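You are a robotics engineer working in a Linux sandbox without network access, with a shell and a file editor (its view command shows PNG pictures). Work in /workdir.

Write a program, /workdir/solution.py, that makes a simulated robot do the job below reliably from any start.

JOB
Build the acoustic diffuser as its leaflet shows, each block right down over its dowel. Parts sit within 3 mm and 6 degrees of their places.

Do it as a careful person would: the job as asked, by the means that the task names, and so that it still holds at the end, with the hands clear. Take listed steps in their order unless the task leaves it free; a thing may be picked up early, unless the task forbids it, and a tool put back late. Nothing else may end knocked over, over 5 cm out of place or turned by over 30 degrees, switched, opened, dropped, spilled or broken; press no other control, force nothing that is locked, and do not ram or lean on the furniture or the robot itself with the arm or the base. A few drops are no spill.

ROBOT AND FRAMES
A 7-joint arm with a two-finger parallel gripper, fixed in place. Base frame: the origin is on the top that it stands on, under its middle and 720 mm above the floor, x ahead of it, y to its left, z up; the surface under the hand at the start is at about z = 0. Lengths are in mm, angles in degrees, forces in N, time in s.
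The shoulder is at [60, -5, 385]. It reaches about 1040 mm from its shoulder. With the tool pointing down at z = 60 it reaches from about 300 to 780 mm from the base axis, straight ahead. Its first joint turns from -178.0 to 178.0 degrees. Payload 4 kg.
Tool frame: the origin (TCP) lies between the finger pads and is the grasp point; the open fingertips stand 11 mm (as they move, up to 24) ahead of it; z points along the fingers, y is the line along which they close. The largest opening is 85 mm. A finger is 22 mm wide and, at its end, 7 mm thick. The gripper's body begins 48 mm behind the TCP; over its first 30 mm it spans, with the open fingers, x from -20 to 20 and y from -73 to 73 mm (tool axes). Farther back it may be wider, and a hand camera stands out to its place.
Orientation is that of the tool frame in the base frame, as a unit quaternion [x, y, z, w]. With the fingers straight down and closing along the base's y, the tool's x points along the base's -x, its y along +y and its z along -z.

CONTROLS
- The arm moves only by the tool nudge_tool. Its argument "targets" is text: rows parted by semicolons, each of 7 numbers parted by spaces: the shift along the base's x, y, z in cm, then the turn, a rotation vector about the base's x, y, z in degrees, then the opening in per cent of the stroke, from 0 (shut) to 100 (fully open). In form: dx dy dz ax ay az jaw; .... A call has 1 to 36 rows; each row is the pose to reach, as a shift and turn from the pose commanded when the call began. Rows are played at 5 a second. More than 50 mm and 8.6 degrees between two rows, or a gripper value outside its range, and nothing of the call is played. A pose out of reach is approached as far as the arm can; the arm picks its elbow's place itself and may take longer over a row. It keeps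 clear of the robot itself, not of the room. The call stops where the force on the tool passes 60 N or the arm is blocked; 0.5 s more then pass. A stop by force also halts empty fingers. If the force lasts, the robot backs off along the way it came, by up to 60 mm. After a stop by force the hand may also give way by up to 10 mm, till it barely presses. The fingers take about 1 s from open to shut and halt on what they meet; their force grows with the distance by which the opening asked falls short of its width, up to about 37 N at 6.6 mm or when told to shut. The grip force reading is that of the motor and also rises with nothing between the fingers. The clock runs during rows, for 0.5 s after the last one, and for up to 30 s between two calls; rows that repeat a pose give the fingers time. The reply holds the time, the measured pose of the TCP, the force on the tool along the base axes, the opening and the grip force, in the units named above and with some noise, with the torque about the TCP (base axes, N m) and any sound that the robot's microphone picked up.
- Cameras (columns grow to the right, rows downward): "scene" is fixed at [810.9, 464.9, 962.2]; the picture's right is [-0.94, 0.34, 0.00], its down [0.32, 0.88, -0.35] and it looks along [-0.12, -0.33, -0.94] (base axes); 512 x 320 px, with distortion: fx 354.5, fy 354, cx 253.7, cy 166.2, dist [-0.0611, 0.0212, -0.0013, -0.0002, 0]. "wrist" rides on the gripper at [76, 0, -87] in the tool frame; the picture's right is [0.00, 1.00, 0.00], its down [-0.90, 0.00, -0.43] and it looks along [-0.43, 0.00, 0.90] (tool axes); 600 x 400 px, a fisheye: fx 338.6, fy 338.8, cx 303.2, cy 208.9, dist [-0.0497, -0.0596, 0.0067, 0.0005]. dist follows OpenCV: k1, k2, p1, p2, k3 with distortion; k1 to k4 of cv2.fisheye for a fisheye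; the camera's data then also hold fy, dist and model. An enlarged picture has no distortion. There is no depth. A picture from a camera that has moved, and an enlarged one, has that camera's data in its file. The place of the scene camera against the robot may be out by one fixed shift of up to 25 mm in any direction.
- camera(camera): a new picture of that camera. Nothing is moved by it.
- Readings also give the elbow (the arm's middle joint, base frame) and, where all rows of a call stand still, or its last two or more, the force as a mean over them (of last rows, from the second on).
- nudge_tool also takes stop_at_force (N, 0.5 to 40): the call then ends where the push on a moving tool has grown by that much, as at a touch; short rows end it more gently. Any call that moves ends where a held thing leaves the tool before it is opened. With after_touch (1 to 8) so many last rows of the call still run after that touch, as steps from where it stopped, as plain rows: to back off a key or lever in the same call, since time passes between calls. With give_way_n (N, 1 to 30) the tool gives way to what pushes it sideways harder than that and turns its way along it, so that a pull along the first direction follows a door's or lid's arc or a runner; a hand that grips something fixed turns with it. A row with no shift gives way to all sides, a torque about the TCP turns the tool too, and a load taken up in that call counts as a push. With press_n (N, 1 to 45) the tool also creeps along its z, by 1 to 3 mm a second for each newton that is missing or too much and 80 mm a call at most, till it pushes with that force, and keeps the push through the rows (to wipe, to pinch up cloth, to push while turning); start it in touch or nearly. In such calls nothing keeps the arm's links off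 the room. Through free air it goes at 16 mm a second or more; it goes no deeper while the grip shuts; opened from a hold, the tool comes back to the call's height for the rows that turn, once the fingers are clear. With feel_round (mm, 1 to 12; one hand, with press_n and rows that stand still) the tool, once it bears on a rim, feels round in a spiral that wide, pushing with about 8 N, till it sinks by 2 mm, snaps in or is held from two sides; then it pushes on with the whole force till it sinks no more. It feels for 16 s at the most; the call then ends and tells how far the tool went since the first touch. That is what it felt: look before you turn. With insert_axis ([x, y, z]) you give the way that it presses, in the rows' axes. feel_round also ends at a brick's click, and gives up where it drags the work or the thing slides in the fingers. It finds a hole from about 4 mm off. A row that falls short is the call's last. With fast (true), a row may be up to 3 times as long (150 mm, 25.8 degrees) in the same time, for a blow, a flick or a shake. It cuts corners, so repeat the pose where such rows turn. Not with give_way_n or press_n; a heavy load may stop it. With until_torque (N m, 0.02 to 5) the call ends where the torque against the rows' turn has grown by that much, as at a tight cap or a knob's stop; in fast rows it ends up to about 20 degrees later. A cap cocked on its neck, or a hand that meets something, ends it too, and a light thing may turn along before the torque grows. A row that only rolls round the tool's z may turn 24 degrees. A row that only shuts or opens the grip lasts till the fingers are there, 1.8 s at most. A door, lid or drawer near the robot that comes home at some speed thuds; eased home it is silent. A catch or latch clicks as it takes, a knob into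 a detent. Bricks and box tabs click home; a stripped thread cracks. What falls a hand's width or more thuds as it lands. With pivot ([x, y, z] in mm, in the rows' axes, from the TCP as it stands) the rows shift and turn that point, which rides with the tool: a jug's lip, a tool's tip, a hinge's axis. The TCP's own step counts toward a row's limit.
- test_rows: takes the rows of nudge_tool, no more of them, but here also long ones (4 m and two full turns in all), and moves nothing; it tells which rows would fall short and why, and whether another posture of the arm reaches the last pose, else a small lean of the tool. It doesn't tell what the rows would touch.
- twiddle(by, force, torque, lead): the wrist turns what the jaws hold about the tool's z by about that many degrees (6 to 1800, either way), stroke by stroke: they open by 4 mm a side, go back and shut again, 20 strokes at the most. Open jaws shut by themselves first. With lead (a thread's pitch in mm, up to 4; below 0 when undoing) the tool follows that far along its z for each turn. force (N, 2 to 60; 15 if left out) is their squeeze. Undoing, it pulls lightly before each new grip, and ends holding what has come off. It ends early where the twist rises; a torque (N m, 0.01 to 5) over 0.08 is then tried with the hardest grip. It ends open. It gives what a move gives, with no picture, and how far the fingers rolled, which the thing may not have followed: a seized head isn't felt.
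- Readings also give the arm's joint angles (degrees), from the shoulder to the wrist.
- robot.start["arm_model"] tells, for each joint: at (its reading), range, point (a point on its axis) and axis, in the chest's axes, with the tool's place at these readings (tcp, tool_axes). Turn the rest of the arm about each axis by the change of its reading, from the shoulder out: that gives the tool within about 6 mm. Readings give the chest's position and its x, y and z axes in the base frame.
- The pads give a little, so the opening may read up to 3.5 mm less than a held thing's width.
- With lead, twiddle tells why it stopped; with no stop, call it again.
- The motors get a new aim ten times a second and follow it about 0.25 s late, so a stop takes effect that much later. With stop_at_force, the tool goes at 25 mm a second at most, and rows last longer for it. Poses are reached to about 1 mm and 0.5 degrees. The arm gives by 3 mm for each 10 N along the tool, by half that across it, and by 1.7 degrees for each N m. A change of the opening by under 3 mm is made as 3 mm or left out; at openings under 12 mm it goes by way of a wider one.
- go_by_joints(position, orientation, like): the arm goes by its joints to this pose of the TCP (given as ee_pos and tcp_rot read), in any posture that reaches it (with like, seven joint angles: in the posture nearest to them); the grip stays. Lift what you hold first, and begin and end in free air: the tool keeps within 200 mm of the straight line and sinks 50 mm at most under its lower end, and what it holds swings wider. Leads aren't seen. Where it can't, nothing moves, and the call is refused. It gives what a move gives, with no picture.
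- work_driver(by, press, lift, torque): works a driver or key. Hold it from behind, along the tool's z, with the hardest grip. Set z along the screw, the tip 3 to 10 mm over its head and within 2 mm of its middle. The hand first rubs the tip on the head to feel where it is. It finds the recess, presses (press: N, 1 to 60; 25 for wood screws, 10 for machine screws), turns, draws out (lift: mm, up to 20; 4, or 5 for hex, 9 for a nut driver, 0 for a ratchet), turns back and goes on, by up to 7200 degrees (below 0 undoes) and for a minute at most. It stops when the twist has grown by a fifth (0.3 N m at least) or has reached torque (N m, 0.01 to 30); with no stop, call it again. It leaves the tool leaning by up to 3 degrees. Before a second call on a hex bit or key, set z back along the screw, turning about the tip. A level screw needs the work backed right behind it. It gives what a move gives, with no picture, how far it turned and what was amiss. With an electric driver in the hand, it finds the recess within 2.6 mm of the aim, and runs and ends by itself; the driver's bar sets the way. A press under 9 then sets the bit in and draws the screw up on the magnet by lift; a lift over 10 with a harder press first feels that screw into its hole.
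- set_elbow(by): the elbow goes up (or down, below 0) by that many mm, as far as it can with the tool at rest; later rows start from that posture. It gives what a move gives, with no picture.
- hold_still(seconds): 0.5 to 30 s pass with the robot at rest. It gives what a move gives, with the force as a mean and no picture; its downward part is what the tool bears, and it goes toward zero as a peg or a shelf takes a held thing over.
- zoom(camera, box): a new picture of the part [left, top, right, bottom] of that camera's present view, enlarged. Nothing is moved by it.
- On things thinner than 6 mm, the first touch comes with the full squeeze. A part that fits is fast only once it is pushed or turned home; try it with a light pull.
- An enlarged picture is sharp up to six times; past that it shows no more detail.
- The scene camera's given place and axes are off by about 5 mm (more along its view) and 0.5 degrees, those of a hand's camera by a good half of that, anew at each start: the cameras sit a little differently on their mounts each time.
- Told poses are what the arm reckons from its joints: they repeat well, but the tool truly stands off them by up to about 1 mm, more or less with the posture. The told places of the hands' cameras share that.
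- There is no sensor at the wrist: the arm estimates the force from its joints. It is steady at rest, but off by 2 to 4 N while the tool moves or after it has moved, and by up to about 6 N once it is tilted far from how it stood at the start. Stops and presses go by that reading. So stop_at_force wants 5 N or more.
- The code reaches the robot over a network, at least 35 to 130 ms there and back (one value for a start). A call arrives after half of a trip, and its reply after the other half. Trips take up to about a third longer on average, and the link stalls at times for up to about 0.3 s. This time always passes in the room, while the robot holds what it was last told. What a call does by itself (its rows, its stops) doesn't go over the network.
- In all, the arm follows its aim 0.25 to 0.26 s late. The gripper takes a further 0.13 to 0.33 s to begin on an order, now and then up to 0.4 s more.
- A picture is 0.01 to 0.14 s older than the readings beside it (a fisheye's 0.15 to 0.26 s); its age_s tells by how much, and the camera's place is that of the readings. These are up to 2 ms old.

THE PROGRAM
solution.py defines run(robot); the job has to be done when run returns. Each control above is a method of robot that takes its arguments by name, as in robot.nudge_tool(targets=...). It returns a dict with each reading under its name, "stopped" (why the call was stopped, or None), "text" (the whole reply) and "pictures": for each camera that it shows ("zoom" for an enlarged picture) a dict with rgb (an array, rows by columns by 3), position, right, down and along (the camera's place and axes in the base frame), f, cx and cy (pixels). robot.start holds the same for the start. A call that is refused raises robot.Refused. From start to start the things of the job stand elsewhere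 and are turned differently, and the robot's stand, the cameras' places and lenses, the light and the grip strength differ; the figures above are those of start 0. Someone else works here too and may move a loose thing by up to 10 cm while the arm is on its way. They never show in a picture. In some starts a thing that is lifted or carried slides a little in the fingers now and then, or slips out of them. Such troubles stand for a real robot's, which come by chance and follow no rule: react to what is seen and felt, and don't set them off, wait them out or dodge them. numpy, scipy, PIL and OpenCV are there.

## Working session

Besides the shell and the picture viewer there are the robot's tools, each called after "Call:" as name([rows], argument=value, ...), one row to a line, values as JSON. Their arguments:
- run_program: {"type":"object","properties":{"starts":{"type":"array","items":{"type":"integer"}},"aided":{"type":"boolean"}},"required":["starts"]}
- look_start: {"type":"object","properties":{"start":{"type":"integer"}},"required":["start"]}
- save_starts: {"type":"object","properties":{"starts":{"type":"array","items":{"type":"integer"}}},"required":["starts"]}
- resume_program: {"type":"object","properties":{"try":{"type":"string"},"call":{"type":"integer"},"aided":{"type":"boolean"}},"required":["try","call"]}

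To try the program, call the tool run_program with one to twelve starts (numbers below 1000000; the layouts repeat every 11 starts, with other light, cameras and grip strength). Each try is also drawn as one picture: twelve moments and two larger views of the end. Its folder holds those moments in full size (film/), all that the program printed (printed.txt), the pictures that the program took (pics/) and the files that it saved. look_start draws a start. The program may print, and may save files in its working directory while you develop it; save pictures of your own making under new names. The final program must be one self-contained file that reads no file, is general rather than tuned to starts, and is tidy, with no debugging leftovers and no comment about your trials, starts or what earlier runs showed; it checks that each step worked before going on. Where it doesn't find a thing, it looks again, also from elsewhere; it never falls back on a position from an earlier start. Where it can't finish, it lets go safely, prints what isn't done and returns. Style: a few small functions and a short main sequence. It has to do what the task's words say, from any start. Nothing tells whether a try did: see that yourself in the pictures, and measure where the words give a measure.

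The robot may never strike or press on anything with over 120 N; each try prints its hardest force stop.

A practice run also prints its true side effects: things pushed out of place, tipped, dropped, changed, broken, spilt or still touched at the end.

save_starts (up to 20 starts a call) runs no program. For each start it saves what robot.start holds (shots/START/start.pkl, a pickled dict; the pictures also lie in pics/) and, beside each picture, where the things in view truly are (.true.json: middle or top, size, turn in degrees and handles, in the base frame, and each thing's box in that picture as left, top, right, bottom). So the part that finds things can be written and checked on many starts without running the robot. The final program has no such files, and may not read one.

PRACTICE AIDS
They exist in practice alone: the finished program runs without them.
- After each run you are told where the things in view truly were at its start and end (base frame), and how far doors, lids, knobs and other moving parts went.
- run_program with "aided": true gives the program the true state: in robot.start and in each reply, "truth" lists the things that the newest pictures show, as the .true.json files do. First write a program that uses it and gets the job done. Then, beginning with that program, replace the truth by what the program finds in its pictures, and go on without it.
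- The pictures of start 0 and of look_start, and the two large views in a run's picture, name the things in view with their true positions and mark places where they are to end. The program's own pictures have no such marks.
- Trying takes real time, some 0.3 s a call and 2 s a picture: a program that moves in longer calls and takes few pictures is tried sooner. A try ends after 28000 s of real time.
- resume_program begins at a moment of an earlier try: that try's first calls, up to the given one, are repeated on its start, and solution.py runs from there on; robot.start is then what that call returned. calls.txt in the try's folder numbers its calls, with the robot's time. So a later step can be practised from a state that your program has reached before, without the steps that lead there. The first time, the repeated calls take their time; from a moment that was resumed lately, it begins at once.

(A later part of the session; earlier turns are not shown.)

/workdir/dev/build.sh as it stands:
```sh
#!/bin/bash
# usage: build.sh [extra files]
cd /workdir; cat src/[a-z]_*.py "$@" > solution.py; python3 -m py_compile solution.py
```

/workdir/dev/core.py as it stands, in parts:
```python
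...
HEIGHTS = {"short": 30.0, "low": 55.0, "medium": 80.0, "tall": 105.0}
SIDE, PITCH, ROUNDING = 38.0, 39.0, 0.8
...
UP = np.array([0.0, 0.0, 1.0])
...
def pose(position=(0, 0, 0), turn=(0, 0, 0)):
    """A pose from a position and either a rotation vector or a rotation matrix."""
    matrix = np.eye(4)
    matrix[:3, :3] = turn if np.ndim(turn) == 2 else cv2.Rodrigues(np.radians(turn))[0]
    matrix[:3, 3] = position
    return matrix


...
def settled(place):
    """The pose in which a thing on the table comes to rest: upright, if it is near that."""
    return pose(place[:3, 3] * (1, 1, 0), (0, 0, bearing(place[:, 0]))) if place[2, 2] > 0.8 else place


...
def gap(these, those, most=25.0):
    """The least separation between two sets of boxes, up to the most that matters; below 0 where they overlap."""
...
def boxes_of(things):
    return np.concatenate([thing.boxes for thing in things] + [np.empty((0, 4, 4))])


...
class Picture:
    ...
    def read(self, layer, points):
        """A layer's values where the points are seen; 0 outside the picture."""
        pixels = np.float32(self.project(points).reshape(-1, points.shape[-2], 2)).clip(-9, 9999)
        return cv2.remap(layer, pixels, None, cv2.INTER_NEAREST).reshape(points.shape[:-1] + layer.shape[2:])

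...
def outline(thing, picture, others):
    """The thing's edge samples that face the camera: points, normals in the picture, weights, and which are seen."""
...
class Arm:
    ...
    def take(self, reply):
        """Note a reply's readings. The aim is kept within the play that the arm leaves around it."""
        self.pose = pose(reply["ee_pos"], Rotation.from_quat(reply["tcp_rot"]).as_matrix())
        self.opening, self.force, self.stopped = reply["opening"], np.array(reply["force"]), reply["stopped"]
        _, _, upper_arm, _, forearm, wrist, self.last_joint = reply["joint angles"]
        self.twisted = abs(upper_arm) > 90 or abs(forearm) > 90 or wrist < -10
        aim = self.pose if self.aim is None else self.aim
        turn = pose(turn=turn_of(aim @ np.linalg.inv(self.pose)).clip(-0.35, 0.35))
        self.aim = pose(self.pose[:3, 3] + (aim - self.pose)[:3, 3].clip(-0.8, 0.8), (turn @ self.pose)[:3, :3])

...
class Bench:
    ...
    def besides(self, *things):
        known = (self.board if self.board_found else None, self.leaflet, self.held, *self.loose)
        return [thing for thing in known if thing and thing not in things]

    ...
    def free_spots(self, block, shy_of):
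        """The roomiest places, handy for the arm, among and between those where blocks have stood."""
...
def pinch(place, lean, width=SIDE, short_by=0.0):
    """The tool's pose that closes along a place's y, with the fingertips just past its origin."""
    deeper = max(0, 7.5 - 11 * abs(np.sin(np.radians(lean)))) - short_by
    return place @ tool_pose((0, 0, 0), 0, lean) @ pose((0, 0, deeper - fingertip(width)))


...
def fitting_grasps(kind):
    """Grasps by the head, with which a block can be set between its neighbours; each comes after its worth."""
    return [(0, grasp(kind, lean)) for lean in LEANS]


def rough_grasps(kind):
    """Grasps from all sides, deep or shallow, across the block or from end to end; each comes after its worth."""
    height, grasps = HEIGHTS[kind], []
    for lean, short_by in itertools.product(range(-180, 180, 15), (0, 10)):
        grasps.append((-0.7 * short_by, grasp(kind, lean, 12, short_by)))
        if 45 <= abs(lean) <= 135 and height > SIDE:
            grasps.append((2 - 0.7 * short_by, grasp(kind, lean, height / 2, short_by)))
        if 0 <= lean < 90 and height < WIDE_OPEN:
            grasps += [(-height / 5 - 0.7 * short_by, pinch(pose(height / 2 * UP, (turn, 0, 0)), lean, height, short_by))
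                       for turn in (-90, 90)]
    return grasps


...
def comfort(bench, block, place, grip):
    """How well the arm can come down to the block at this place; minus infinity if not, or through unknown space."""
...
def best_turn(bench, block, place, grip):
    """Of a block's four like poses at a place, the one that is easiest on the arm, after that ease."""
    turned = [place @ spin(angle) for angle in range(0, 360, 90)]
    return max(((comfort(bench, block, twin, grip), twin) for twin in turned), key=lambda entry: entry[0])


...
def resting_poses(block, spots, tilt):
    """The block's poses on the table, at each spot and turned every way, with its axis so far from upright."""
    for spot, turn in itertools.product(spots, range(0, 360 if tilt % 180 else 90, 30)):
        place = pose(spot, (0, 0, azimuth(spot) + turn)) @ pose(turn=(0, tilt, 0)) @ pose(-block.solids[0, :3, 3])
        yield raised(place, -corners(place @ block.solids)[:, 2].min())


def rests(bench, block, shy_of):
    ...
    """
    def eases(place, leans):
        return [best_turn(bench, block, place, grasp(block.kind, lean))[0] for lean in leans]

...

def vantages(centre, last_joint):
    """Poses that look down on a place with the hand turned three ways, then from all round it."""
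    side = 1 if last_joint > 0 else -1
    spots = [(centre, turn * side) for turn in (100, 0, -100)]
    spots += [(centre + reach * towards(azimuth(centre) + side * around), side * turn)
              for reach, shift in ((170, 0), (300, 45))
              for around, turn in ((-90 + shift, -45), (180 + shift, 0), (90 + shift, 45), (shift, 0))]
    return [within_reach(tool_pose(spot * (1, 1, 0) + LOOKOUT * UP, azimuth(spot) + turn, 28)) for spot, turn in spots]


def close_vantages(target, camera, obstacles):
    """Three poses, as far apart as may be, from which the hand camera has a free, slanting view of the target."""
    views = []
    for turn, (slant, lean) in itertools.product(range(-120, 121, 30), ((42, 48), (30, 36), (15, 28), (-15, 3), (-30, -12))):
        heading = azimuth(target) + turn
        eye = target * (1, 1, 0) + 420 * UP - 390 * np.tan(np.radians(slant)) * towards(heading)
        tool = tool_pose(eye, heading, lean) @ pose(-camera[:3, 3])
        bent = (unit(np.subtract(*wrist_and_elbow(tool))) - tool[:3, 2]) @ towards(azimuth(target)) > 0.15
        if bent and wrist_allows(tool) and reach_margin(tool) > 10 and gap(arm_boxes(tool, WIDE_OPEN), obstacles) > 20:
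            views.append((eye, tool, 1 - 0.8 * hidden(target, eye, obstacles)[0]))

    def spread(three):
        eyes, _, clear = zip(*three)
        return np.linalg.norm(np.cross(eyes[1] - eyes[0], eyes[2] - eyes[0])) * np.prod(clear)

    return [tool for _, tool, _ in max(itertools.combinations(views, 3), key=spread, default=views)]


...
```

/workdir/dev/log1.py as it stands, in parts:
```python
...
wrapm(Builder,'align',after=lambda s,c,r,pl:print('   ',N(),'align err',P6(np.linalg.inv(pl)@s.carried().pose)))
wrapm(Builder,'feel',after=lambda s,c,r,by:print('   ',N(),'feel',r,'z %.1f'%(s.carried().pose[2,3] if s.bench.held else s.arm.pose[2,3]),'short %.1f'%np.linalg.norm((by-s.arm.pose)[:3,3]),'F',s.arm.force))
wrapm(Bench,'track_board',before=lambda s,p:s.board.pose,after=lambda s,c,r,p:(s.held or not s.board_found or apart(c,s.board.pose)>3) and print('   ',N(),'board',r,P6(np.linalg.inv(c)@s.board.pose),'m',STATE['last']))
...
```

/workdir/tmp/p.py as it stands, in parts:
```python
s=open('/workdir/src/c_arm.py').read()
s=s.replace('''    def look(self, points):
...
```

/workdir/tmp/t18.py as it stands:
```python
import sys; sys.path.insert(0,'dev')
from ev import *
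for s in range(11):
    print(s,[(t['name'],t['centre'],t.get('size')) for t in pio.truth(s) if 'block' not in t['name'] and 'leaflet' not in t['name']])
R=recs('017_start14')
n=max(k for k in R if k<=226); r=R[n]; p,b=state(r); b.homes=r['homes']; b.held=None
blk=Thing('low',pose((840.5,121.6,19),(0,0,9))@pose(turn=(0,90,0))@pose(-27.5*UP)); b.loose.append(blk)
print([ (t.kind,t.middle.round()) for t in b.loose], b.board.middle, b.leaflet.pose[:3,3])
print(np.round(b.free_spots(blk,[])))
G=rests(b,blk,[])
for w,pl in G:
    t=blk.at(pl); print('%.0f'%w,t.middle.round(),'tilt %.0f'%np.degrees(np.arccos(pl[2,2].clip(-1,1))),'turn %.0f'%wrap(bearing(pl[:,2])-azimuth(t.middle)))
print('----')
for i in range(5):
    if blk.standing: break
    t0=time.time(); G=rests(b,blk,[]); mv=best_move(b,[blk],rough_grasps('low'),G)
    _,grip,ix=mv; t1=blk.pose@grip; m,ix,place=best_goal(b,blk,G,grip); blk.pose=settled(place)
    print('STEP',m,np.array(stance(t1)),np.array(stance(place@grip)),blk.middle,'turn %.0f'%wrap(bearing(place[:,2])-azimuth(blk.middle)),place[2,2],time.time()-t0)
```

```bash
cd /workdir && python3 - <<'E'
p='src/e_plan.py'; s=open(p).read()
s=s.replace("def rough_grasps(kind):","def rough_grasps(kind, short_bys=(0, 10)):").replace("itertools.product(range(-180, 180, 15), (0, 10)):","itertools.product(range(-180, 180, 15), short_bys):")
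a=s.index('    def eases(place, leans):'); b=s.index('def vantages(')
s=s[:a]+'''    def eases(place, grasps):
        return [worth + best_turn(bench, block, place, grip)[0] for worth, grip in grasps]

    spots, others = bench.free_spots(block, shy_of), boxes_of(bench.besides(block))
    fitting, rough = fitting_grasps(block.kind)[:3], rough_grasps(block.kind, [0])
    found = [(tilt, place) for tilt in ((0, 30, 90, 180) if HEIGHTS[block.kind] < SIDE else (0, 90, 180))
             for place in resting_poses(block, spots, tilt) if gap(place @ block.solids, others) > 12]
    if not found:
        return []
    worth = np.array([max(-60, *eases(settled(place), fitting)) - tilt / 2 if tilt < 45 else -np.inf
                      for tilt, place in found])
    ease = np.array([eases(place, rough) for _, place in found])
    for _ in range(4):
        worth = np.maximum(worth, (ease + (ease + worth[:, None]).max(0)).max(1) - 70)
    return [(value, place) for value, (_, place) in zip(worth, found)]


'''+s[b:]
open(p,'w').write(s)
E
cat src/[a-z]_*.py > dev/core.py
python3 tmp/t18.py | cut -c1-220 | grep "STEP\|tilt 90"| awk '{printf "%s;", $0} /STEP/{print ""}' | sed 's/ tilt 90//g' | cut -c1-2500
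```

```text
-265 [782.  18.  19.] turn 0;-187 [782.  18.  19.] turn 30;-187 [782.  18.  19.] turn 60;-197 [782.  18.  19.] turn 90;-87 [782.  18.  19.] turn 120;-160 [782.  18.  19.] turn 150;-162 [782.  18.  19.] turn 180;-162 [782.  18.  19.] turn -150;-161 [782.  18.  19.] turn -120;-190 [782.  18.  19.] turn -90;-192 [782.  18.  19.] turn -60;-187 [782.  18.  19.] turn -30;-261 [754. 317.  19.] turn 0;-261 [754. 317.  19.] turn 30;-189 [754. 317.  19.] turn 60;-193 [754. 317.  19.] turn 90;-187 [754. 317.  19.] turn 120;-160 [754. 317.  19.] turn 150;-160 [754. 317.  19.] turn -180;-87 [754. 317.  19.] turn -150;-85 [754. 317.  19.] turn -120;-186 [754. 317.  19.] turn -90;-187 [754. 317.  19.] turn -60;-190 [754. 317.  19.] turn -30;-261 [793. 276.  19.] turn 0;-189 [793. 276.  19.] turn 30;-187 [793. 276.  19.] turn 60;-189 [793. 276.  19.] turn 90;-97 [793. 276.  19.] turn 120;-86 [793. 276.  19.] turn 150;-86 [793. 276.  19.] turn 180;-86 [793. 276.  19.] turn -150;-85 [793. 276.  19.] turn -120;-186 [793. 276.  19.] turn -90;-187 [793. 276.  19.] turn -60;-190 [793. 276.  19.] turn -30;-261 [840. 122.  19.] turn 0;-193 [840. 122.  19.] turn 30;-187 [840. 122.  19.] turn 60;-189 [840. 122.  19.] turn 90;-85 [840. 122.  19.] turn 120;-87 [840. 122.  19.] turn 150;-99 [840. 122.  19.] turn 180;-86 [840. 122.  19.] turn -150;-86 [840. 122.  19.] turn -120;-186 [840. 122.  19.] turn -90;-188 [840. 122.  19.] turn -60;-194 [840. 122.  19.] turn -30;-267 [746. 431.  19.] turn 0;-267 [746. 431.  19.] turn 30;-189 [746. 431.  19.] turn 60;-192 [746. 431.  19.] turn 90;-191 [746. 431.  19.] turn 120;-86 [746. 431.  19.] turn 150;-164 [746. 431.  19.] turn 180;-86 [746. 431.  19.] turn -150;-190 [746. 431.  19.] turn -120;-193 [746. 431.  19.] turn -90;-192 [746. 431.  19.]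 turn -60;-265 [746. 431.  19.] turn -30;STEP -191.15469207201278 [ 9. 15.] [-28.59  15.  ] [781.87  17.79  19.  ] turn -30 6.123233995736766e-17 3.272347927093506;
STEP -90.08221436243429 [61.41 15.  ] [-5.47 15.  ] [754.38 316.85  19.  ] turn -120 6.123233995736766e-17 3.1510322093963623;
STEP -12.499437446236255 [264.53 -30.  ] [80.65 60.  ] [793.16 276.25  27.5 ] turn -21 1.0 3.234363555908203;
```

```bash
cd /workdir && sed -i '/block.debug = /d' src/b_vision.py && cat src/[a-z]_*.py > dev/core.py && awk 'length>120{print FILENAME":"FNR": "length": "$0}' src/*.py; python3 -m pyflakes dev/core.py 2>&1 | head; python3 - <<'E'
import ast,re
s=open('/workdir/dev/core.py').read(); t=ast.parse(s)
names=[n.name for n in ast.walk(t) if isinstance(n,(ast.FunctionDef,ast.ClassDef))]
for n in t.body:
    if isinstance(n,ast.Assign):
        for x in ast.walk(n.targets[0]):
            if isinstance(x,ast.Name): names.append(x.id)
for n in names:
    if len(re.findall(r'\b'+n+r'\b',s))<2: print('unused',n)
for a in set(re.findall(r'self\.(\w+)',s)):
    if len(re.findall(r'\.'+a+r'\b',s))<2 and f'def {a}' not in s: print('attr',a)
E
sed -n 95,128p src/b_vision.py
```

```text
src/a_head.py:223: 124:              ((-15, pad, tip - 58), (15, pad + 32, tip - 37)), ((-20, 2 + 0.62 * pad, -85), (20, 60 + 0.3 * pad, tip - 52))]
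src/b_vision.py:179: 126:             doubt = 8 / (1 + len(outline(trial, picture, others)[0])) + ((trial.middle - block.middle) @ tool[:3, 1] / 6) ** 2
src/e_plan.py:27: 121:             grasps += [(-height / 5 - 0.7 * short_by, pinch(pose(height / 2 * UP, (turn, 0, 0)), lean, height, short_by))
src/e_plan.py:133: 125:     for turn, (slant, lean) in itertools.product(range(-120, 121, 30), ((42, 48), (30, 36), (15, 28), (-15, 3), (-30, -12))):
src/f_skills.py:238: 125:         if comfort(bench, block, goal, self.grip) == -np.inf or gap(goal @ block.solids, boxes_of(bench.besides(block))) < 6:
src/f_skills.py:249: 124:         """Bring one of the blocks into a handier pose or, if none can be grasped, clear the wanted things' surroundings."""
python3.13: No module named pyflakes
unused run
attr force
def nearest_edges(picture, pixels, normals, reach):
    """How far along its normal each pixel lies from a colour edge, and whether there is one."""
    steps = span(reach + 1, 0.5)
    lines = pixels[:, None] + steps[:, None] * normals[:, None]
    beside = normals[:, None, ::-1] * (1, -1)
    profile = sum(cv2.remap(picture.smooth, np.float32(lines + shift * beside), None, cv2.INTER_CUBIC,
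                            borderMode=cv2.BORDER_REPLICATE) for shift in (-2, -1, 0, 1, 2)) / 5
    slope = np.linalg.norm(profile[:, 2:] - profile[:, :-2], axis=2)
    before, here, after = slope[:, :-2], slope[:, 1:-1], slope[:, 2:]
    merit = np.where((here > before) & (here >= after), here * np.exp(-(steps[2:-2] / reach) ** 2), 0)
    best = np.arange(len(pixels)), merit.argmax(1)
    fraction = 0.25 * (before[best] - after[best]) / (before[best] - 2 * here[best] + after[best] - 1e-9)
    return steps[2:-2][best[1]] + fraction.clip(-0.5, 0.5), merit[best] > 3


def search(thing, pictures, others, places, shifts, step):
    """Each of the places, shifted so that the thing's edges lie on the pictures'; the best comes first."""
    layers = [cv2.GaussianBlur(picture.slopes, (0, 0), max(0.5, 0.4 * step * picture.scale(thing.middle)))
              for picture in pictures]
    found = []
    for place in places:
        merits, count = np.zeros(len(shifts)), 10
        for picture, slopes in zip(pictures, layers):
            points, normals, _, _ = outline(thing.at(place), picture, others)
            if len(points):
                nx, ny = normals.T
                across = np.column_stack([nx * nx - 0.3 * ny * ny, 2.6 * nx * ny, ny * ny - 0.3 * nx * nx])
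                merits += picture.read(slopes, points + shifts[:, None]).reshape(len(shifts), -1) @ across.ravel()
                count += len(points)
        found.append((merits.max() / np.sqrt(count), pose(shifts[merits.argmax()]) @ place))
    return [place for _, place in sorted(found, key=lambda entry: -entry[0])]


def edge_errors(thing, picture, others, reach):
```

```bash
cd /workdir && python3 - <<'E'
def sub(p,a,b):
    s=open(p).read(); assert s.count(a)==1,(p,a); open(p,'w').write(s.replace(a,b))
sub('src/a_head.py',"""             ((-15, pad, tip - 58), (15, pad + 32, tip - 37)), ((-20, 2 + 0.62 * pad, -85), (20, 60 + 0.3 * pad, tip - 52))]
""","""             ((-15, pad, tip - 58), (15, pad + 32, tip - 37)),
             ((-20, 2 + 0.62 * pad, -85), (20, 60 + 0.3 * pad, tip - 52))]
""")
sub('src/b_vision.py',"""            doubt = 8 / (1 + len(outline(trial, picture, others)[0])) + ((trial.middle - block.middle) @ tool[:3, 1] / 6) ** 2
""","""            into_pad = (trial.middle - block.middle) @ tool[:3, 1]
            doubt = 8 / (1 + len(outline(trial, picture, others)[0])) + (into_pad / 6) ** 2
""")
sub('src/e_plan.py',"""            grasps += [(-height / 5 - 0.7 * short_by, pinch(pose(height / 2 * UP, (turn, 0, 0)), lean, height, short_by))
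                       for turn in (-90, 90)]
""","""            middles = [pose(height / 2 * UP, (turn, 0, 0)) for turn in (-90, 90)]
            grasps += [(-height / 5 - 0.7 * short_by, pinch(middle, lean, height, short_by)) for middle in middles]
""")
sub('src/e_plan.py',"""    views = []
    for turn, (slant, lean) in itertools.product(range(-120, 121, 30), ((42, 48), (30, 36), (15, 28), (-15, 3), (-30, -12))):
""","""    views, slants_and_leans = [], ((42, 48), (30, 36), (15, 28), (-15, 3), (-30, -12))
    for turn, (slant, lean) in itertools.product(range(-120, 121, 30), slants_and_leans):
""")
sub('src/f_skills.py',"""        if comfort(bench, block, goal, self.grip) == -np.inf or gap(goal @ block.solids, boxes_of(bench.besides(block))) < 6:
""","""        room = gap(goal @ block.solids, boxes_of(bench.besides(block)))
        if room < 6 or comfort(bench, block, goal, self.grip) == -np.inf:
""")
sub('src/f_skills.py','''"""Bring one of the blocks into a handier pose or, if none can be grasped, clear the wanted things' surroundings."""''','''"""Bring one of the blocks into a handier pose or, if none can be grasped, clear round the wanted things."""''')
sub('src/c_arm.py',"""        self.opening, self.force, self.stopped = reply["opening"], np.array(reply["force"]), reply["stopped"]
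""","""        self.opening, self.stopped = reply["opening"], reply["stopped"]
""")
sub('dev/log1.py',"'F',s.arm.force","'F',STATE['spy'].rep['force']")
s=open('src/f_skills.py').read(); open('src/f_skills.py','w').write(s.rstrip('\n')+'\n')
E
cat src/[a-z]_*.py > dev/core.py; dev/build.sh; awk 'length>120' solution.py; grep -n -B3 -A1 "^# -------" solution.py | head -80; wc solution.py; grep -c "DROP\|Spy" solution.py
```

```text
40-    """A step did not work out."""
41-
42-
43:# ---------------------------------------------------------------- geometry
44-
--
141-    return (along[..., 0] - along[..., 1:].sum(-1)).max(-1).min(initial=most)
142-
143-
144:# ---------------------------------------------------------------- shapes
145-
--
268-    return np.concatenate([thing.boxes for thing in things] + [np.empty((0, 4, 4))])
269-
270-
271:# ---------------------------------------------------------------- pictures
272-
--
342-        return {name: np.float32(mask) for name, mask in masks.items()}
343-
344-
345:# ---------------------------------------------------------------- fitting
346-
--
479-    return end * (facing ** 2 if depth < 0.18 else -3 * min(depth, 0.5))
480-
481-
482:# ---------------------------------------------------------------- finding
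483-
--
635-    return pose(fit.x[:3], fit.x[3:6]), 1.5 * np.abs(fit.fun[:-12]).max()
636-
637-
638:# ---------------------------------------------------------------- the arm
639-
--
786-        return Picture(data, self.mount, grown(self.pose @ finger_boxes(self.opening), 1.5))
787-
788-
789:# ---------------------------------------------------------------- what stands where
790-
--
949-        return chosen[:5]
950-
951-
952:# ---------------------------------------------------------------- planning
953-
--
1110-    raise Trouble("no free way for the arm")
1111-
1112-
1113:# ---------------------------------------------------------------- working
1114-
--
1403-            return self.bench.track_board(self.view(vantages(self.bench.board.middle, 1)[1]))
1404-
1405-
1406:# ---------------------------------------------------------------- the job
1407-
 1434  8575 70350 solution.py
0
```

Call:
run_program(starts=[100,101,102,103,104,105,106,107,108,109,110], aided=false)

```text
start 100: the program ran to its end; ended at 1048 s after 491 calls; force stops 0; side effects: none; picture: runs/018_start100/film.png
truly, at the start (base frame, mm): diffuser board middle [649.0, 157.0, 17.0], turned 46.0 degrees; short diffuser block middle [804.0, 203.0, 15.0], turned -31.0 degrees; short diffuser block middle [686.0, 318.0, 15.0], turned 164.0 degrees; short diffuser block middle [856.0, 74.0, 15.0], turned 173.0 degrees; low diffuser block middle [528.0, 228.0, 28.0], turned 175.0 degrees; low diffuser block middle [750.0, 38.0, 28.0], turned -47.0 degrees; low diffuser block middle [457.0, 318.0, 28.0], turned 99.0 degrees; medium diffuser block middle [508.0, 89.0, 40.0], turned 127.0 degrees; medium diffuser block middle [793.0, -60.0, 40.0], turned -95.0 degrees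; medium diffuser block middle [397.0, 272.0, 40.0], turned 11.0 degrees; tall diffuser block middle [685.0, -21.0, 53.0], turned 168.0 degrees; tall diffuser block middle [343.0, 104.0, 53.0], turned -87.0 degrees; tall diffuser block middle [712.0, -127.0, 53.0], turned 120.0 degrees; white jumper plug middle [420.0, 428.0, 7.0], turned 135.0 degrees; white jumper plug middle [445.0, 403.0, 7.0], turned 135.0 degrees; red jumper plug middle [387.0, 461.0, 7.0], turned 135.0 degrees
truly, at the end (base frame, mm): diffuser board middle [649.0, 157.0, 17.0], turned 46.0 degrees; short diffuser block middle [630.0, 94.0, 35.0], turned -44.0 degrees; short diffuser block middle [684.0, 205.0, 35.0], turned -134.0 degrees; short diffuser block middle [601.0, 177.0, 35.0], turned 135.0 degrees; low diffuser block middle [656.0, 232.0, 48.0], turned -134.0 degrees; low diffuser block middle [629.0, 149.0, 48.0], turned -134.0 degrees; low diffuser block middle [685.0, 150.0, 48.0], turned 46.0 degrees; medium diffuser block middle [657.0, 122.0, 60.0], turned -44.0 degrees; medium diffuser block middle [574.0, 148.0, 60.0], turned -45.0 degrees; medium diffuser block middle [657.0, 177.0, 60.0], turned -134.0 degrees; tall diffuser block middle [712.0, 178.0, 73.0], turned -134.0 degrees; tall diffuser block middle [629.0, 204.0, 73.0], turned 136.0 degrees; tall diffuser block middle [602.0, 121.0, 73.0], turned 46.0 degrees; diffuser leaflet middle [484.0, -123.0, 133.0], turned 136.0 degrees

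start 101: the program ran to its end; ended at 485 s after 284 calls; force stops 0; side effects: none; picture: runs/018_start101/film.png
truly, at the start (base frame, mm): diffuser board middle [734.0, 226.0, 17.0], turned 49.0 degrees; short diffuser block middle [686.0, 25.0, 15.0], turned -34.0 degrees; short diffuser block middle [645.0, 353.0, 15.0], turned -18.0 degrees; short diffuser block middle [877.0, -5.0, 15.0], turned 146.0 degrees; low diffuser block middle [593.0, 443.0, 28.0], turned -91.0 degrees; low diffuser block middle [723.0, -30.0, 28.0], turned 126.0 degrees; low diffuser block middle [501.0, 363.0, 28.0], turned -134.0 degrees; medium diffuser block middle [552.0, 286.0, 40.0], turned 101.0 degrees; medium diffuser block middle [809.0, -36.0, 40.0], turned 132.0 degrees; medium diffuser block middle [464.0, 217.0, 40.0], turned 178.0 degrees; tall diffuser block middle [621.0, 77.0, 53.0], turned 128.0 degrees; tall diffuser block middle [369.0, 263.0, 53.0], turned -53.0 degrees; tall diffuser block middle [768.0, -113.0, 53.0], turned -126.0 degrees; diffuser leaflet middle [477.0, -63.0, 133.0], turned 130.0 degrees
truly, at the end (base frame, mm): diffuser board middle [734.0, 226.0, 17.0], turned 49.0 degrees; short diffuser block middle [720.0, 161.0, 35.0], turned 49.0 degrees; short diffuser block middle [686.0, 242.0, 35.0], turned -131.0 degrees; short diffuser block middle [766.0, 276.0, 35.0], turned -131.0 degrees; low diffuser block middle [716.0, 216.0, 48.0], turned 139.0 degrees; low diffuser block middle [737.0, 301.0, 48.0], turned 139.0 degrees; low diffuser block middle [771.0, 221.0, 48.0], turned -41.0 degrees; medium diffuser block middle [741.0, 246.0, 60.0], turned 139.0 degrees; medium diffuser block middle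 [660.0, 213.0, 60.0], turned 139.0 degrees; medium diffuser block middle [745.0, 191.0, 60.0], turned -131.0 degrees; tall diffuser block middle [796.0, 250.0, 73.0], turned 139.0 degrees; tall diffuser block middle [690.0, 187.0, 73.0], turned -130.0 degrees; tall diffuser block middle [712.0, 271.0, 73.0], turned -131.0 degrees

start 102: the program ran to its end; ended at 634 s after 344 calls; force stops 0; side effects: none; picture: runs/018_start102/film.png
truly, at the start (base frame, mm): diffuser board middle [637.0, 147.0, 17.0], turned 134.0 degrees; short diffuser block middle [764.0, 202.0, 15.0], turned 156.0 degrees; short diffuser block middle [733.0, 293.0, 15.0], turned -34.0 degrees; short diffuser block middle [841.0, 121.0, 15.0], turned 163.0 degrees; low diffuser block middle [747.0, 429.0, 28.0], turned 126.0 degrees; low diffuser block middle [734.0, 30.0, 28.0], turned 89.0 degrees; low diffuser block middle [455.0, 204.0, 28.0], turned 158.0 degrees; medium diffuser block middle [542.0, 284.0, 40.0], turned 137.0 degrees; medium diffuser block middle [786.0, -25.0, 40.0], turned 142.0 degrees; medium diffuser block middle [506.0, 239.0, 40.0], turned 138.0 degrees; tall diffuser block middle [673.0, -18.0, 53.0], turned 166.0 degrees; tall diffuser block middle [389.0, 275.0, 53.0], turned 116.0 degrees; tall diffuser block middle [725.0, -87.0, 53.0], turned 124.0 degrees; red jumper plug middle [362.0, 486.0, 7.0], turned 135.0 degrees; red jumper lead middle [293.0, 392.0, 3.0]; red jumper plug middle [387.0, 461.0, 7.0], turned 135.0 degrees
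truly, at the end (base frame, mm): diffuser board middle [637.0, 147.0, 17.0], turned 134.0 degrees; short diffuser block middle [700.0, 127.0, 35.0], turned 134.0 degrees; short diffuser block middle [590.0, 184.0, 35.0], turned -46.0 degrees; short diffuser block middle [617.0, 101.0, 35.0], turned -136.0 degrees; low diffuser block middle [562.0, 157.0, 48.0], turned 134.0 degrees; low diffuser block middle [646.0, 183.0, 48.0], turned 134.0 degrees; low diffuser block middle [645.0, 128.0, 48.0], turned 134.0 degrees; medium diffuser block middle [673.0, 155.0, 60.0], turned 44.0 degrees; medium diffuser block middle [618.0, 156.0, 60.0], turned 134.0 degrees; medium diffuser block middle [644.0, 73.0, 60.0], turned 134.0 degrees; tall diffuser block middle [590.0, 129.0, 73.0], turned -136.0 degrees; tall diffuser block middle [618.0, 211.0, 73.0], turned 134.0 degrees; tall diffuser block middle [672.0, 100.0, 73.0], turned 134.0 degrees; diffuser leaflet middle [466.0, -40.0, 133.0], turned 137.0 degrees

start 103: the program ran to its end; ended at 490 s after 322 calls; force stops 0; side effects: none; picture: runs/018_start103/film.png
truly, at the start (base frame, mm): diffuser board middle [602.0, 112.0, 17.0], turned 57.0 degrees; short diffuser block middle [804.0, 110.0, 15.0], turned 124.0 degrees; short diffuser block middle [694.0, 279.0, 15.0], turned -55.0 degrees; short diffuser block middle [855.0, -5.0, 15.0], turned 117.0 degrees; low diffuser block middle [670.0, 354.0, 28.0], turned 153.0 degrees; low diffuser block middle [746.0, 31.0, 28.0], turned 120.0 degrees; low diffuser block middle [511.0, 373.0, 28.0], turned 155.0 degrees; medium diffuser block middle [554.0, 272.0, 40.0], turned 147.0 degrees; medium diffuser block middle [773.0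, -63.0, 40.0], turned -101.0 degrees; medium diffuser block middle [468.0, 175.0, 40.0], turned 148.0 degrees; tall diffuser block middle [648.0, -61.0, 53.0], turned 133.0 degrees; tall diffuser block middle [382.0, 257.0, 53.0], turned -83.0 degrees; tall diffuser block middle [700.0, -33.0, 53.0], turned 136.0 degrees; diffuser leaflet middle [432.0, -70.0, 133.0], turned 135.0 degrees; white jumper lead middle [351.0, 334.0, 3.0]
truly, at the end (base frame, mm): diffuser board middle [602.0, 112.0, 17.0], turned 57.0 degrees; short diffuser block middle [627.0, 166.0, 35.0], turned 147.0 degrees; short diffuser block middle [597.0, 46.0, 35.0], turned -122.0 degrees; short diffuser block middle [552.0, 121.0, 35.0], turned 147.0 degrees; low diffuser block middle [639.0, 112.0, 48.0], turned 147.0 degrees; low diffuser block middle [594.0, 186.0, 48.0], turned 58.0 degrees; low diffuser block middle [585.0, 100.0, 48.0], turned 58.0 degrees; medium diffuser block middle [532.0, 88.0, 60.0], turned 147.0 degrees; medium diffuser block middle [606.0, 133.0, 60.0], turned -32.0 degrees; medium diffuser block middle [618.0, 79.0, 60.0], turned 148.0 degrees; tall diffuser block middle [564.0, 67.0, 73.0], turned 58.0 degrees; tall diffuser block middle [660.0, 145.0, 73.0], turned -33.0 degrees; tall diffuser block middle [573.0, 153.0, 73.0], turned 147.0 degrees; diffuser leaflet middle [432.0, -70.0, 133.0], turned 135.0 degrees

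start 104: the program ran to its end; ended at 449 s after 279 calls; force stops 0; side effects: none; picture: runs/018_start104/film.png
truly, at the start (base frame, mm): diffuser board middle [669.0, -359.0, 17.0], turned -89.0 degrees; short diffuser block middle [595.0, -502.0, 15.0], turned 101.0 degrees; short diffuser block middle [631.0, -130.0, 15.0], turned 166.0 degrees; short diffuser block middle [676.0, -518.0, 15.0], turned 92.0 degrees; low diffuser block middle [491.0, -225.0, 28.0], turned 97.0 degrees; low diffuser block middle [429.0, -426.0, 28.0], turned 110.0 degrees; low diffuser block middle [569.0, -83.0, 28.0], turned 92.0 degrees; medium diffuser block middle [591.0, -211.0, 40.0], turned 114.0 degrees; medium diffuser block middle [553.0, -573.0, 40.0], turned 4.0 degrees; medium diffuser block middle [461.0, -328.0, 40.0], turned 28.0 degrees; tall diffuser block middle [478.0, -497.0, 53.0], turned 102.0 degrees; tall diffuser block middle [466.0, -75.0, 53.0], turned -108.0 degrees; tall diffuser block middle [437.0, -603.0, 53.0], turned 129.0 degrees; white jumper plug middle [599.0, -30.0, 7.0], turned 90.0 degrees; white jumper lead middle [485.0, -12.0, 3.0]; white jumper plug middle [599.0, 6.0, 7.0], turned 90.0 degrees
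truly, at the end (base frame, mm): diffuser board middle [669.0, -359.0, 17.0], turned -89.0 degrees; short diffuser block middle [716.0, -339.0, 35.0], turned -180.0 degrees; short diffuser block middle [637.0, -300.0, 35.0], turned 91.0 degrees; short diffuser block middle [678.0, -418.0, 35.0], turned 1.0 degrees; low diffuser block middle [717.0, -417.0, 48.0], turned -89.0 degrees; low diffuser block middle [638.0, -379.0, 48.0], turned -179.0 degrees; low diffuser block middle [677.0, -339.0, 48.0], turned 91.0 degrees; medium diffuser block middle [638.0, -340.0, 60.0], turned -179.0 degrees; medium diffuser block middle [678.0, -378.0, 60.0], turned 91.0 degrees; medium diffuser block middle [716.0, -300.0, 60.0], turned 91.0 degrees; tall diffuser block middle [717.0, -378.0, 73.0], turned -180.0 degrees; tall diffuser block middle [677.0, -300.0, 73.0], turned -89.0 degrees; tall diffuser block middle [639.0, -418.0, 73.0], turned 90.0 degrees

start 105: the program ran to its end; ended at 484 s after 307 calls; force stops 0; side effects: none; picture: runs/018_start105/film.png
truly, at the start (base frame, mm): diffuser board middle [636.0, 178.0, 17.0], turned 50.0 degrees; short diffuser block middle [532.0, 362.0, 15.0], turned -163.0 degrees; short diffuser block middle [406.0, 315.0, 15.0], turned -112.0 degrees; short diffuser block middle [616.0, 376.0, 15.0], turned -142.0 degrees; low diffuser block middle [355.0, 75.0, 28.0], turned -112.0 degrees; low diffuser block middle [678.0, 333.0, 28.0], turned -126.0 degrees; low diffuser block middle [418.0, 26.0, 28.0], turned -168.0 degrees; medium diffuser block middle [421.0, 227.0, 40.0], turned -129.0 degrees; medium diffuser block middle [773.0, 378.0, 40.0], turned 70.0 degrees; medium diffuser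 block middle [531.0, 50.0, 40.0], turned 148.0 degrees; tall diffuser block middle [740.0, 287.0, 53.0], turned -129.0 degrees; tall diffuser block middle [484.0, -34.0, 53.0], turned 48.0 degrees; tall diffuser block middle [775.0, 239.0, 53.0], turned -140.0 degrees
truly, at the end (base frame, mm): diffuser board middle [637.0, 179.0, 17.0], turned 50.0 degrees; short diffuser block middle [668.0, 229.0, 35.0], turned -40.0 degrees; short diffuser block middle [588.0, 194.0, 35.0], turned -130.0 degrees; short diffuser block middle [623.0, 114.0, 35.0], turned -40.0 degrees; low diffuser block middle [673.0, 174.0, 48.0], turned -40.0 degrees; low diffuser block middle [638.0, 254.0, 48.0], turned -129.0 degrees; low diffuser block middle [618.0, 170.0, 48.0], turned -130.0 degrees; medium diffuser block middle [563.0, 164.0, 60.0], turned -130.0 degrees; medium diffuser block middle [648.0, 145.0, 60.0], turned 50.0 degrees; medium diffuser block middle [643.0, 199.0, 60.0], turned 139.0 degrees; tall diffuser block middle [613.0, 224.0, 73.0], turned -130.0 degrees; tall diffuser block middle [698.0, 204.0, 73.0], turned 140.0 degrees; tall diffuser block middle [593.0, 139.0, 73.0], turned 140.0 degrees; diffuser leaflet middle [775.0, 24.0, 133.0], turned -137.0 degrees

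start 106: the program ran to its end; ended at 457 s after 269 calls; force stops 0; side effects: none; picture: runs/018_start106/film.png
truly, at the start (base frame, mm): diffuser board middle [612.0, 119.0, 17.0], turned 151.0 degrees; short diffuser block middle [797.0, 230.0, 15.0], turned 150.0 degrees; short diffuser block middle [596.0, 354.0, 15.0], turned -38.0 degrees; short diffuser block middle [801.0, -24.0, 15.0], turned -10.0 degrees; low diffuser block middle [514.0, 344.0, 28.0], turned -129.0 degrees; low diffuser block middle [759.0, 29.0, 28.0], turned 65.0 degrees; low diffuser block middle [453.0, 310.0, 28.0], turned 128.0 degrees; medium diffuser block middle [677.0, 277.0, 40.0], turned 159.0 degrees; medium diffuser block middle [736.0, -113.0, 40.0], turned 98.0 degrees; medium diffuser block middle [479.0, 212.0, 40.0], turned -70.0 degrees; tall diffuser block middle [649.0, -77.0, 53.0], turned 126.0 degrees; tall diffuser block middle [414.0, 254.0, 53.0], turned -10.0 degrees; tall diffuser block middle [702.0, -15.0, 53.0], turned -175.0 degrees; diffuser leaflet middle [424.0, -54.0, 133.0], turned 135.0 degrees
truly, at the end (base frame, mm): diffuser board middle [613.0, 119.0, 17.0], turned 151.0 degrees; short diffuser block middle [679.0, 119.0, 35.0], turned 62.0 degrees; short diffuser block middle [607.0, 69.0, 35.0], turned 62.0 degrees; short diffuser block middle [557.0, 140.0, 35.0], turned 62.0 degrees; low diffuser block middle [610.0, 156.0, 48.0], turned -118.0 degrees; low diffuser block middle [626.0, 103.0, 48.0], turned 62.0 degrees; low diffuser block middle [538.0, 106.0, 48.0], turned -29.0 degrees; medium diffuser block middle [642.0, 50.0, 60.0], turned 151.0 degrees; medium diffuser block middle [592.0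, 122.0, 60.0], turned 62.0 degrees; medium diffuser block middle [645.0, 138.0, 60.0], turned 151.0 degrees; tall diffuser block middle [576.0, 175.0, 73.0], turned 62.0 degrees; tall diffuser block middle [660.0, 85.0, 73.0], turned -28.0 degrees; tall diffuser block middle [573.0, 88.0, 73.0], turned -118.0 degrees; diffuser leaflet middle [424.0, -54.0, 133.0], turned 135.0 degrees

start 107: the program ran to its end; ended at 1139 s after 509 calls; force stops 0; side effects: none; picture: runs/018_start107/film.png
truly, at the start (base frame, mm): diffuser board middle [679.0, 166.0, 17.0], turned 45.0 degrees; short diffuser block middle [847.0, 81.0, 15.0], turned 144.0 degrees; short diffuser block middle [703.0, 334.0, 15.0], turned -167.0 degrees; short diffuser block middle [833.0, -28.0, 15.0], turned 100.0 degrees; low diffuser block middle [605.0, 418.0, 28.0], turned 70.0 degrees; low diffuser block middle [729.0, 19.0, 28.0], turned -121.0 degrees; low diffuser block middle [537.0, 376.0, 28.0], turned 156.0 degrees; medium diffuser block middle [479.0, 112.0, 40.0], turned 158.0 degrees; medium diffuser block middle [749.0, -59.0, 40.0], turned 123.0 degrees; medium diffuser block middle [519.0, 258.0, 40.0], turned 120.0 degrees; tall diffuser block middle [639.0, -43.0, 53.0], turned 155.0 degrees; tall diffuser block middle [366.0, 198.0, 53.0], turned 162.0 degrees; tall diffuser block middle [721.0, -121.0, 53.0], turned 136.0 degrees; diffuser leaflet middle [423.0, -59.0, 133.0], turned 136.0 degrees
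truly, at the end (base frame, mm): diffuser board middle [677.0, 168.0, 17.0], turned 45.0 degrees; short diffuser block middle [630.0, 186.0, 35.0], turned -135.0 degrees; short diffuser block middle [713.0, 215.0, 35.0], turned -135.0 degrees; short diffuser block middle [658.0, 104.0, 35.0], turned -135.0 degrees; low diffuser block middle [658.0, 159.0, 48.0], turned -45.0 degrees; low diffuser block middle [685.0, 242.0, 48.0], turned 45.0 degrees; low diffuser block middle [713.0, 160.0, 48.0], turned 135.0 degrees; medium diffuser block middle [685.0, 187.0, 60.0], turned -135.0 degrees; medium diffuser block middle [686.0, 132.0, 60.0], turned 135.0 degrees; medium diffuser block middle [603.0, 160.0, 60.0], turned -135.0 degrees; tall diffuser block middle [631.0, 132.0, 73.0], turned 135.0 degrees; tall diffuser block middle [740.0, 187.0, 73.0], turned 135.0 degrees; tall diffuser block middle [658.0, 214.0, 73.0], turned -45.0 degrees; diffuser leaflet middle [423.0, -59.0, 133.0], turned 136.0 degrees

start 108: the program ran to its end; ended at 446 s after 259 calls; force stops 0; side effects: none; picture: runs/018_start108/film.png
truly, at the start (base frame, mm): diffuser board middle [705.0, 221.0, 17.0], turned 59.0 degrees; short diffuser block middle [690.0, 21.0, 15.0], turned 142.0 degrees; short diffuser block middle [532.0, 316.0, 15.0], turned 145.0 degrees; short diffuser block middle [844.0, 80.0, 15.0], turned 104.0 degrees; low diffuser block middle [489.0, 367.0, 28.0], turned 155.0 degrees; low diffuser block middle [589.0, 62.0, 28.0], turned 129.0 degrees; low diffuser block middle [436.0, 322.0, 28.0], turned -53.0 degrees; medium diffuser block middle [502.0, 221.0, 40.0], turned 113.0 degrees; medium diffuser block middle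 [788.0, -28.0, 40.0], turned 125.0 degrees; medium diffuser block middle [488.0, 112.0, 40.0], turned -122.0 degrees; tall diffuser block middle [720.0, -68.0, 53.0], turned 147.0 degrees; tall diffuser block middle [343.0, 154.0, 53.0], turned -24.0 degrees; tall diffuser block middle [751.0, -139.0, 53.0], turned -170.0 degrees; diffuser leaflet middle [468.0, -99.0, 133.0], turned 137.0 degrees; white jumper lead middle [351.0, 334.0, 3.0]; white jumper plug middle [445.0, 403.0, 7.0], turned 135.0 degrees
truly, at the end (base frame, mm): diffuser board middle [705.0, 221.0, 17.0], turned 59.0 degrees; short diffuser block middle [655.0, 229.0, 35.0], turned -121.0 degrees; short diffuser block middle [728.0, 276.0, 35.0], turned -121.0 degrees; short diffuser block middle [701.0, 155.0, 35.0], turned 59.0 degrees; low diffuser block middle [695.0, 296.0, 48.0], turned -121.0 degrees; low diffuser block middle [742.0, 222.0, 48.0], turned -121.0 degrees; low diffuser block middle [688.0, 209.0, 48.0], turned -121.0 degrees; medium diffuser block middle [634.0, 196.0, 60.0], turned -121.0 degrees; medium diffuser block middle [722.0, 189.0, 60.0], turned 59.0 degrees; medium diffuser block middle [708.0, 242.0, 60.0], turned -121.0 degrees; tall diffuser block middle [675.0, 262.0, 73.0], turned 149.0 degrees; tall diffuser block middle [668.0, 175.0, 73.0], turned -121.0 degrees; tall diffuser block middle [762.0, 255.0, 73.0], turned -121.0 degrees

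start 109: the program ran to its end; ended at 426 s after 266 calls; force stops 0; side effects: none; picture: runs/018_start109/film.png
truly, at the start (base frame, mm): diffuser board middle [539.0, 238.0, 17.0], turned -151.0 degrees; short diffuser block middle [609.0, 408.0, 15.0], turned -140.0 degrees; short diffuser block middle [417.0, 125.0, 15.0], turned 131.0 degrees; short diffuser block middle [583.0, 465.0, 15.0], turned -121.0 degrees; low diffuser block middle [346.0, 101.0, 28.0], turned -128.0 degrees; low diffuser block middle [702.0, 333.0, 28.0], turned -32.0 degrees; low diffuser block middle [441.0, 64.0, 28.0], turned -151.0 degrees; medium diffuser block middle [604.0, 89.0, 40.0], turned -142.0 degrees; medium diffuser block middle [750.0, 388.0, 40.0], turned -96.0 degrees; medium diffuser block middle [555.0, 21.0, 40.0], turned 154.0 degrees; tall diffuser block middle [716.0, 162.0, 53.0], turned -146.0 degrees; tall diffuser block middle [483.0, 2.0, 53.0], turned 111.0 degrees; tall diffuser block middle [779.0, 315.0, 53.0], turned -149.0 degrees; white jumper plug middle [304.0, 21.0, 7.0], turned -135.0 degrees; white jumper lead middle [373.0, -73.0, 3.0]; white jumper plug middle [279.0, -5.0, 7.0], turned -135.0 degrees
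truly, at the end (base frame, mm): diffuser board middle [539.0, 238.0, 17.0], turned -151.0 degrees; short diffuser block middle [492.0, 202.0, 35.0], turned -151.0 degrees; short diffuser block middle [579.0, 206.0, 35.0], turned -61.0 degrees; short diffuser block middle [575.0, 293.0, 35.0], turned -61.0 degrees; low diffuser block middle [508.0, 255.0, 48.0], turned -61.0 degrees; low diffuser block middle [560.0, 240.0, 48.0], turned 29.0 degrees; low diffuser block middle [510.0, 168.0, 48.0], turned -152.0 degrees; medium diffuser block middle [613.0, 225.0, 60.0], turned -151.0 degrees; medium diffuser block middle [526.0, 222.0, 60.0], turned -61.0 degrees; medium diffuser block middle [541.0, 275.0, 60.0], turned -151.0 degrees; tall diffuser block middle [545.0, 187.0, 73.0], turned 119.0 degrees; tall diffuser block middle [473.0, 237.0, 73.0], turned 119.0 degrees; tall diffuser block middle [594.0, 259.0, 73.0], turned -61.0 degrees; diffuser leaflet middle [808.0, 34.0, 133.0], turned -135.0 degrees

start 110: the program ran to its end; ended at 554 s after 320 calls; force stops 0; side effects: none; picture: runs/018_start110/film.png
truly, at the start (base frame, mm): diffuser board middle [737.0, 255.0, 17.0], turned 134.0 degrees; short diffuser block middle [821.0, 116.0, 15.0], turned 118.0 degrees; short diffuser block middle [535.0, 276.0, 15.0], turned -139.0 degrees; short diffuser block middle [846.0, 48.0, 15.0], turned 115.0 degrees; low diffuser block middle [637.0, 366.0, 28.0], turned 48.0 degrees; low diffuser block middle [704.0, 109.0, 28.0], turned 151.0 degrees; low diffuser block middle [468.0, 324.0, 28.0], turned 148.0 degrees; medium diffuser block middle [491.0, 190.0, 40.0], turned -54.0 degrees; medium diffuser block middle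 [782.0, -31.0, 40.0], turned -92.0 degrees; medium diffuser block middle [373.0, 168.0, 40.0], turned 22.0 degrees; tall diffuser block middle [615.0, 52.0, 53.0], turned 159.0 degrees; tall diffuser block middle [355.0, 248.0, 53.0], turned -175.0 degrees; tall diffuser block middle [704.0, -57.0, 53.0], turned 148.0 degrees; red jumper lead middle [293.0, 392.0, 3.0]; white jumper lead middle [351.0, 334.0, 3.0]; red jumper plug middle [387.0, 461.0, 7.0], turned 135.0 degrees
truly, at the end (base frame, mm): diffuser board middle [737.0, 255.0, 17.0], turned 134.0 degrees; short diffuser block middle [801.0, 235.0, 35.0], turned 134.0 degrees; short diffuser block middle [691.0, 291.0, 35.0], turned -136.0 degrees; short diffuser block middle [717.0, 208.0, 35.0], turned 134.0 degrees; low diffuser block middle [746.0, 235.0, 48.0], turned 134.0 degrees; low diffuser block middle [746.0, 290.0, 48.0], turned 134.0 degrees; low diffuser block middle [663.0, 264.0, 48.0], turned 134.0 degrees; medium diffuser block middle [718.0, 263.0, 60.0], turned -46.0 degrees; medium diffuser block middle [745.0, 180.0, 60.0], turned -46.0 degrees; medium diffuser block middle [774.0, 263.0, 60.0], turned 134.0 degrees; tall diffuser block middle [690.0, 236.0, 73.0], turned -136.0 degrees; tall diffuser block middle [773.0, 207.0, 73.0], turned -136.0 degrees; tall diffuser block middle [719.0, 319.0, 73.0], turned -136.0 degrees
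```

```bash
cd /workdir && ls runs/018_start100 && cat runs/018_start1*/printed.txt | head -20; head -30 runs/018_start100/calls.txt | cut -c1-200; for r in runs/018_start1*; do echo $r $(grep -c -i "thud" $r/calls.txt) $(grep -c -i "left the" $r/calls.txt) $(grep -c go_by_joints $r/calls.txt); done; cmp solution.py <(cat src/[a-z]_*.py) && echo clean
```

```text
calls.txt
film
film.png
pics
printed.txt
solution.py
1 0.1 s zoom
2 2.6 s nudge_tool
3 3.6 s nudge_tool
4 7.5 s nudge_tool
5 7.6 s zoom
6 8.4 s zoom
7 12.2 s nudge_tool
8 12.3 s zoom
9 13.1 s zoom
10 17.0 s nudge_tool
11 17.1 s zoom
12 17.9 s zoom
13 29.2 s nudge_tool
14 29.3 s zoom
15 30.9 s nudge_tool
16 31.0 s zoom
17 32.4 s nudge_tool
18 36.0 s nudge_tool
19 37.8 s nudge_tool
20 37.9 s zoom
21 41.8 s nudge_tool
22 41.8 s zoom
23 43.1 s nudge_tool
24 43.2 s zoom
25 44.3 s nudge_tool
26 45.3 s nudge_tool
27 46.2 s nudge_tool
28 49.4 s nudge_tool
29 51.0 s nudge_tool
30 52.2 s nudge_tool
runs/018_start100 0 0 4
runs/018_start101 0 0 0
runs/018_start102 0 0 1
runs/018_start103 0 0 0
runs/018_start104 0 0 0
runs/018_start105 0 0 0
runs/018_start106 0 0 0
runs/018_start107 0 0 4
runs/018_start108 0 0 0
runs/018_start109 0 0 0
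runs/018_start110 0 0 0
clean
```

View /workdir/runs/018_start107/film.png

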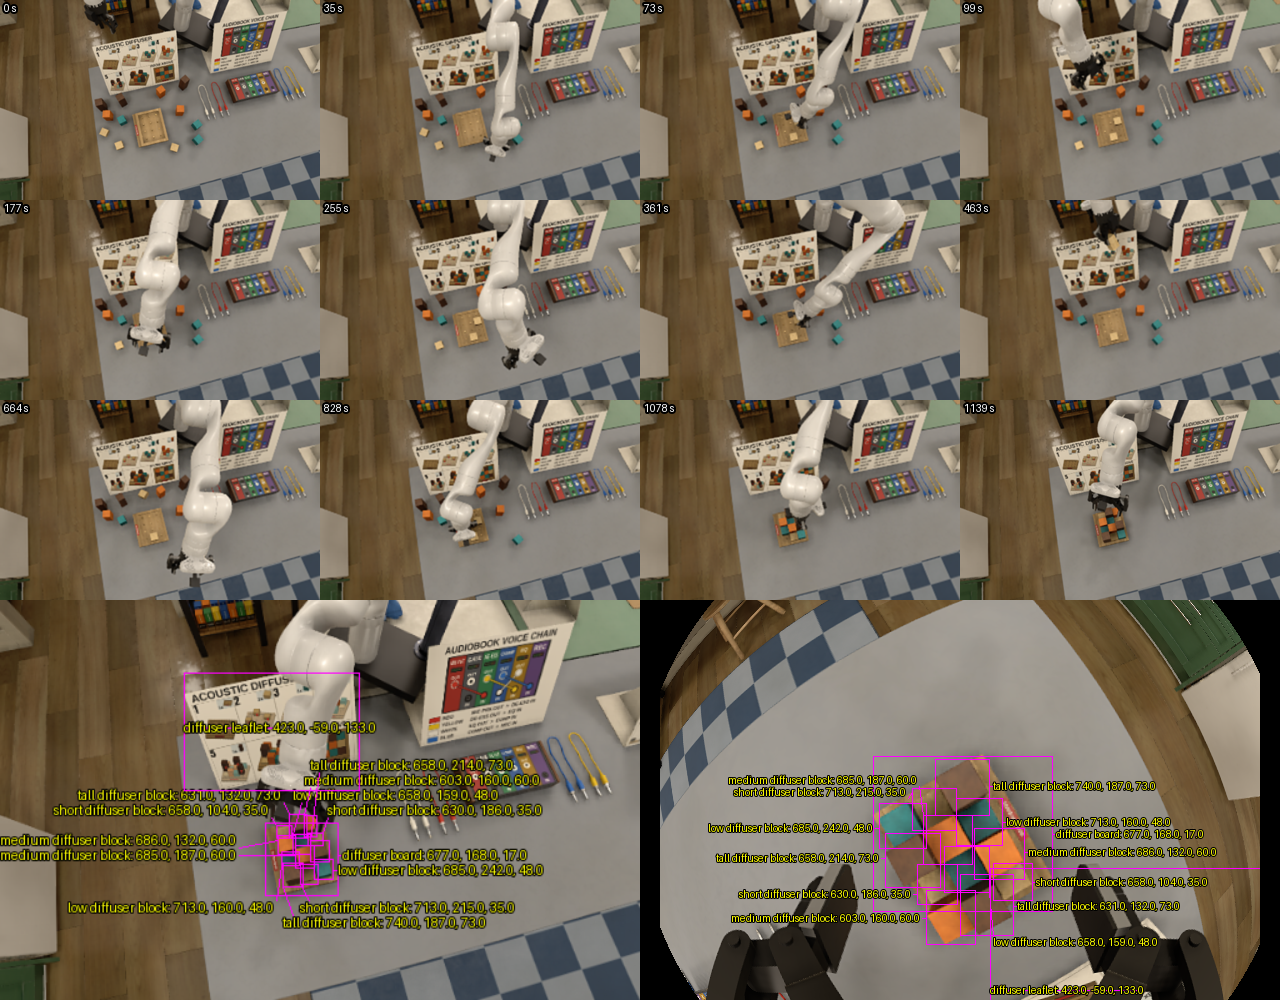

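```bash
cd /workdir && cp solution.py tmp/solution_v3_clean.py && dev/build.sh dev/log1.py && echo built
```

```text
built
```

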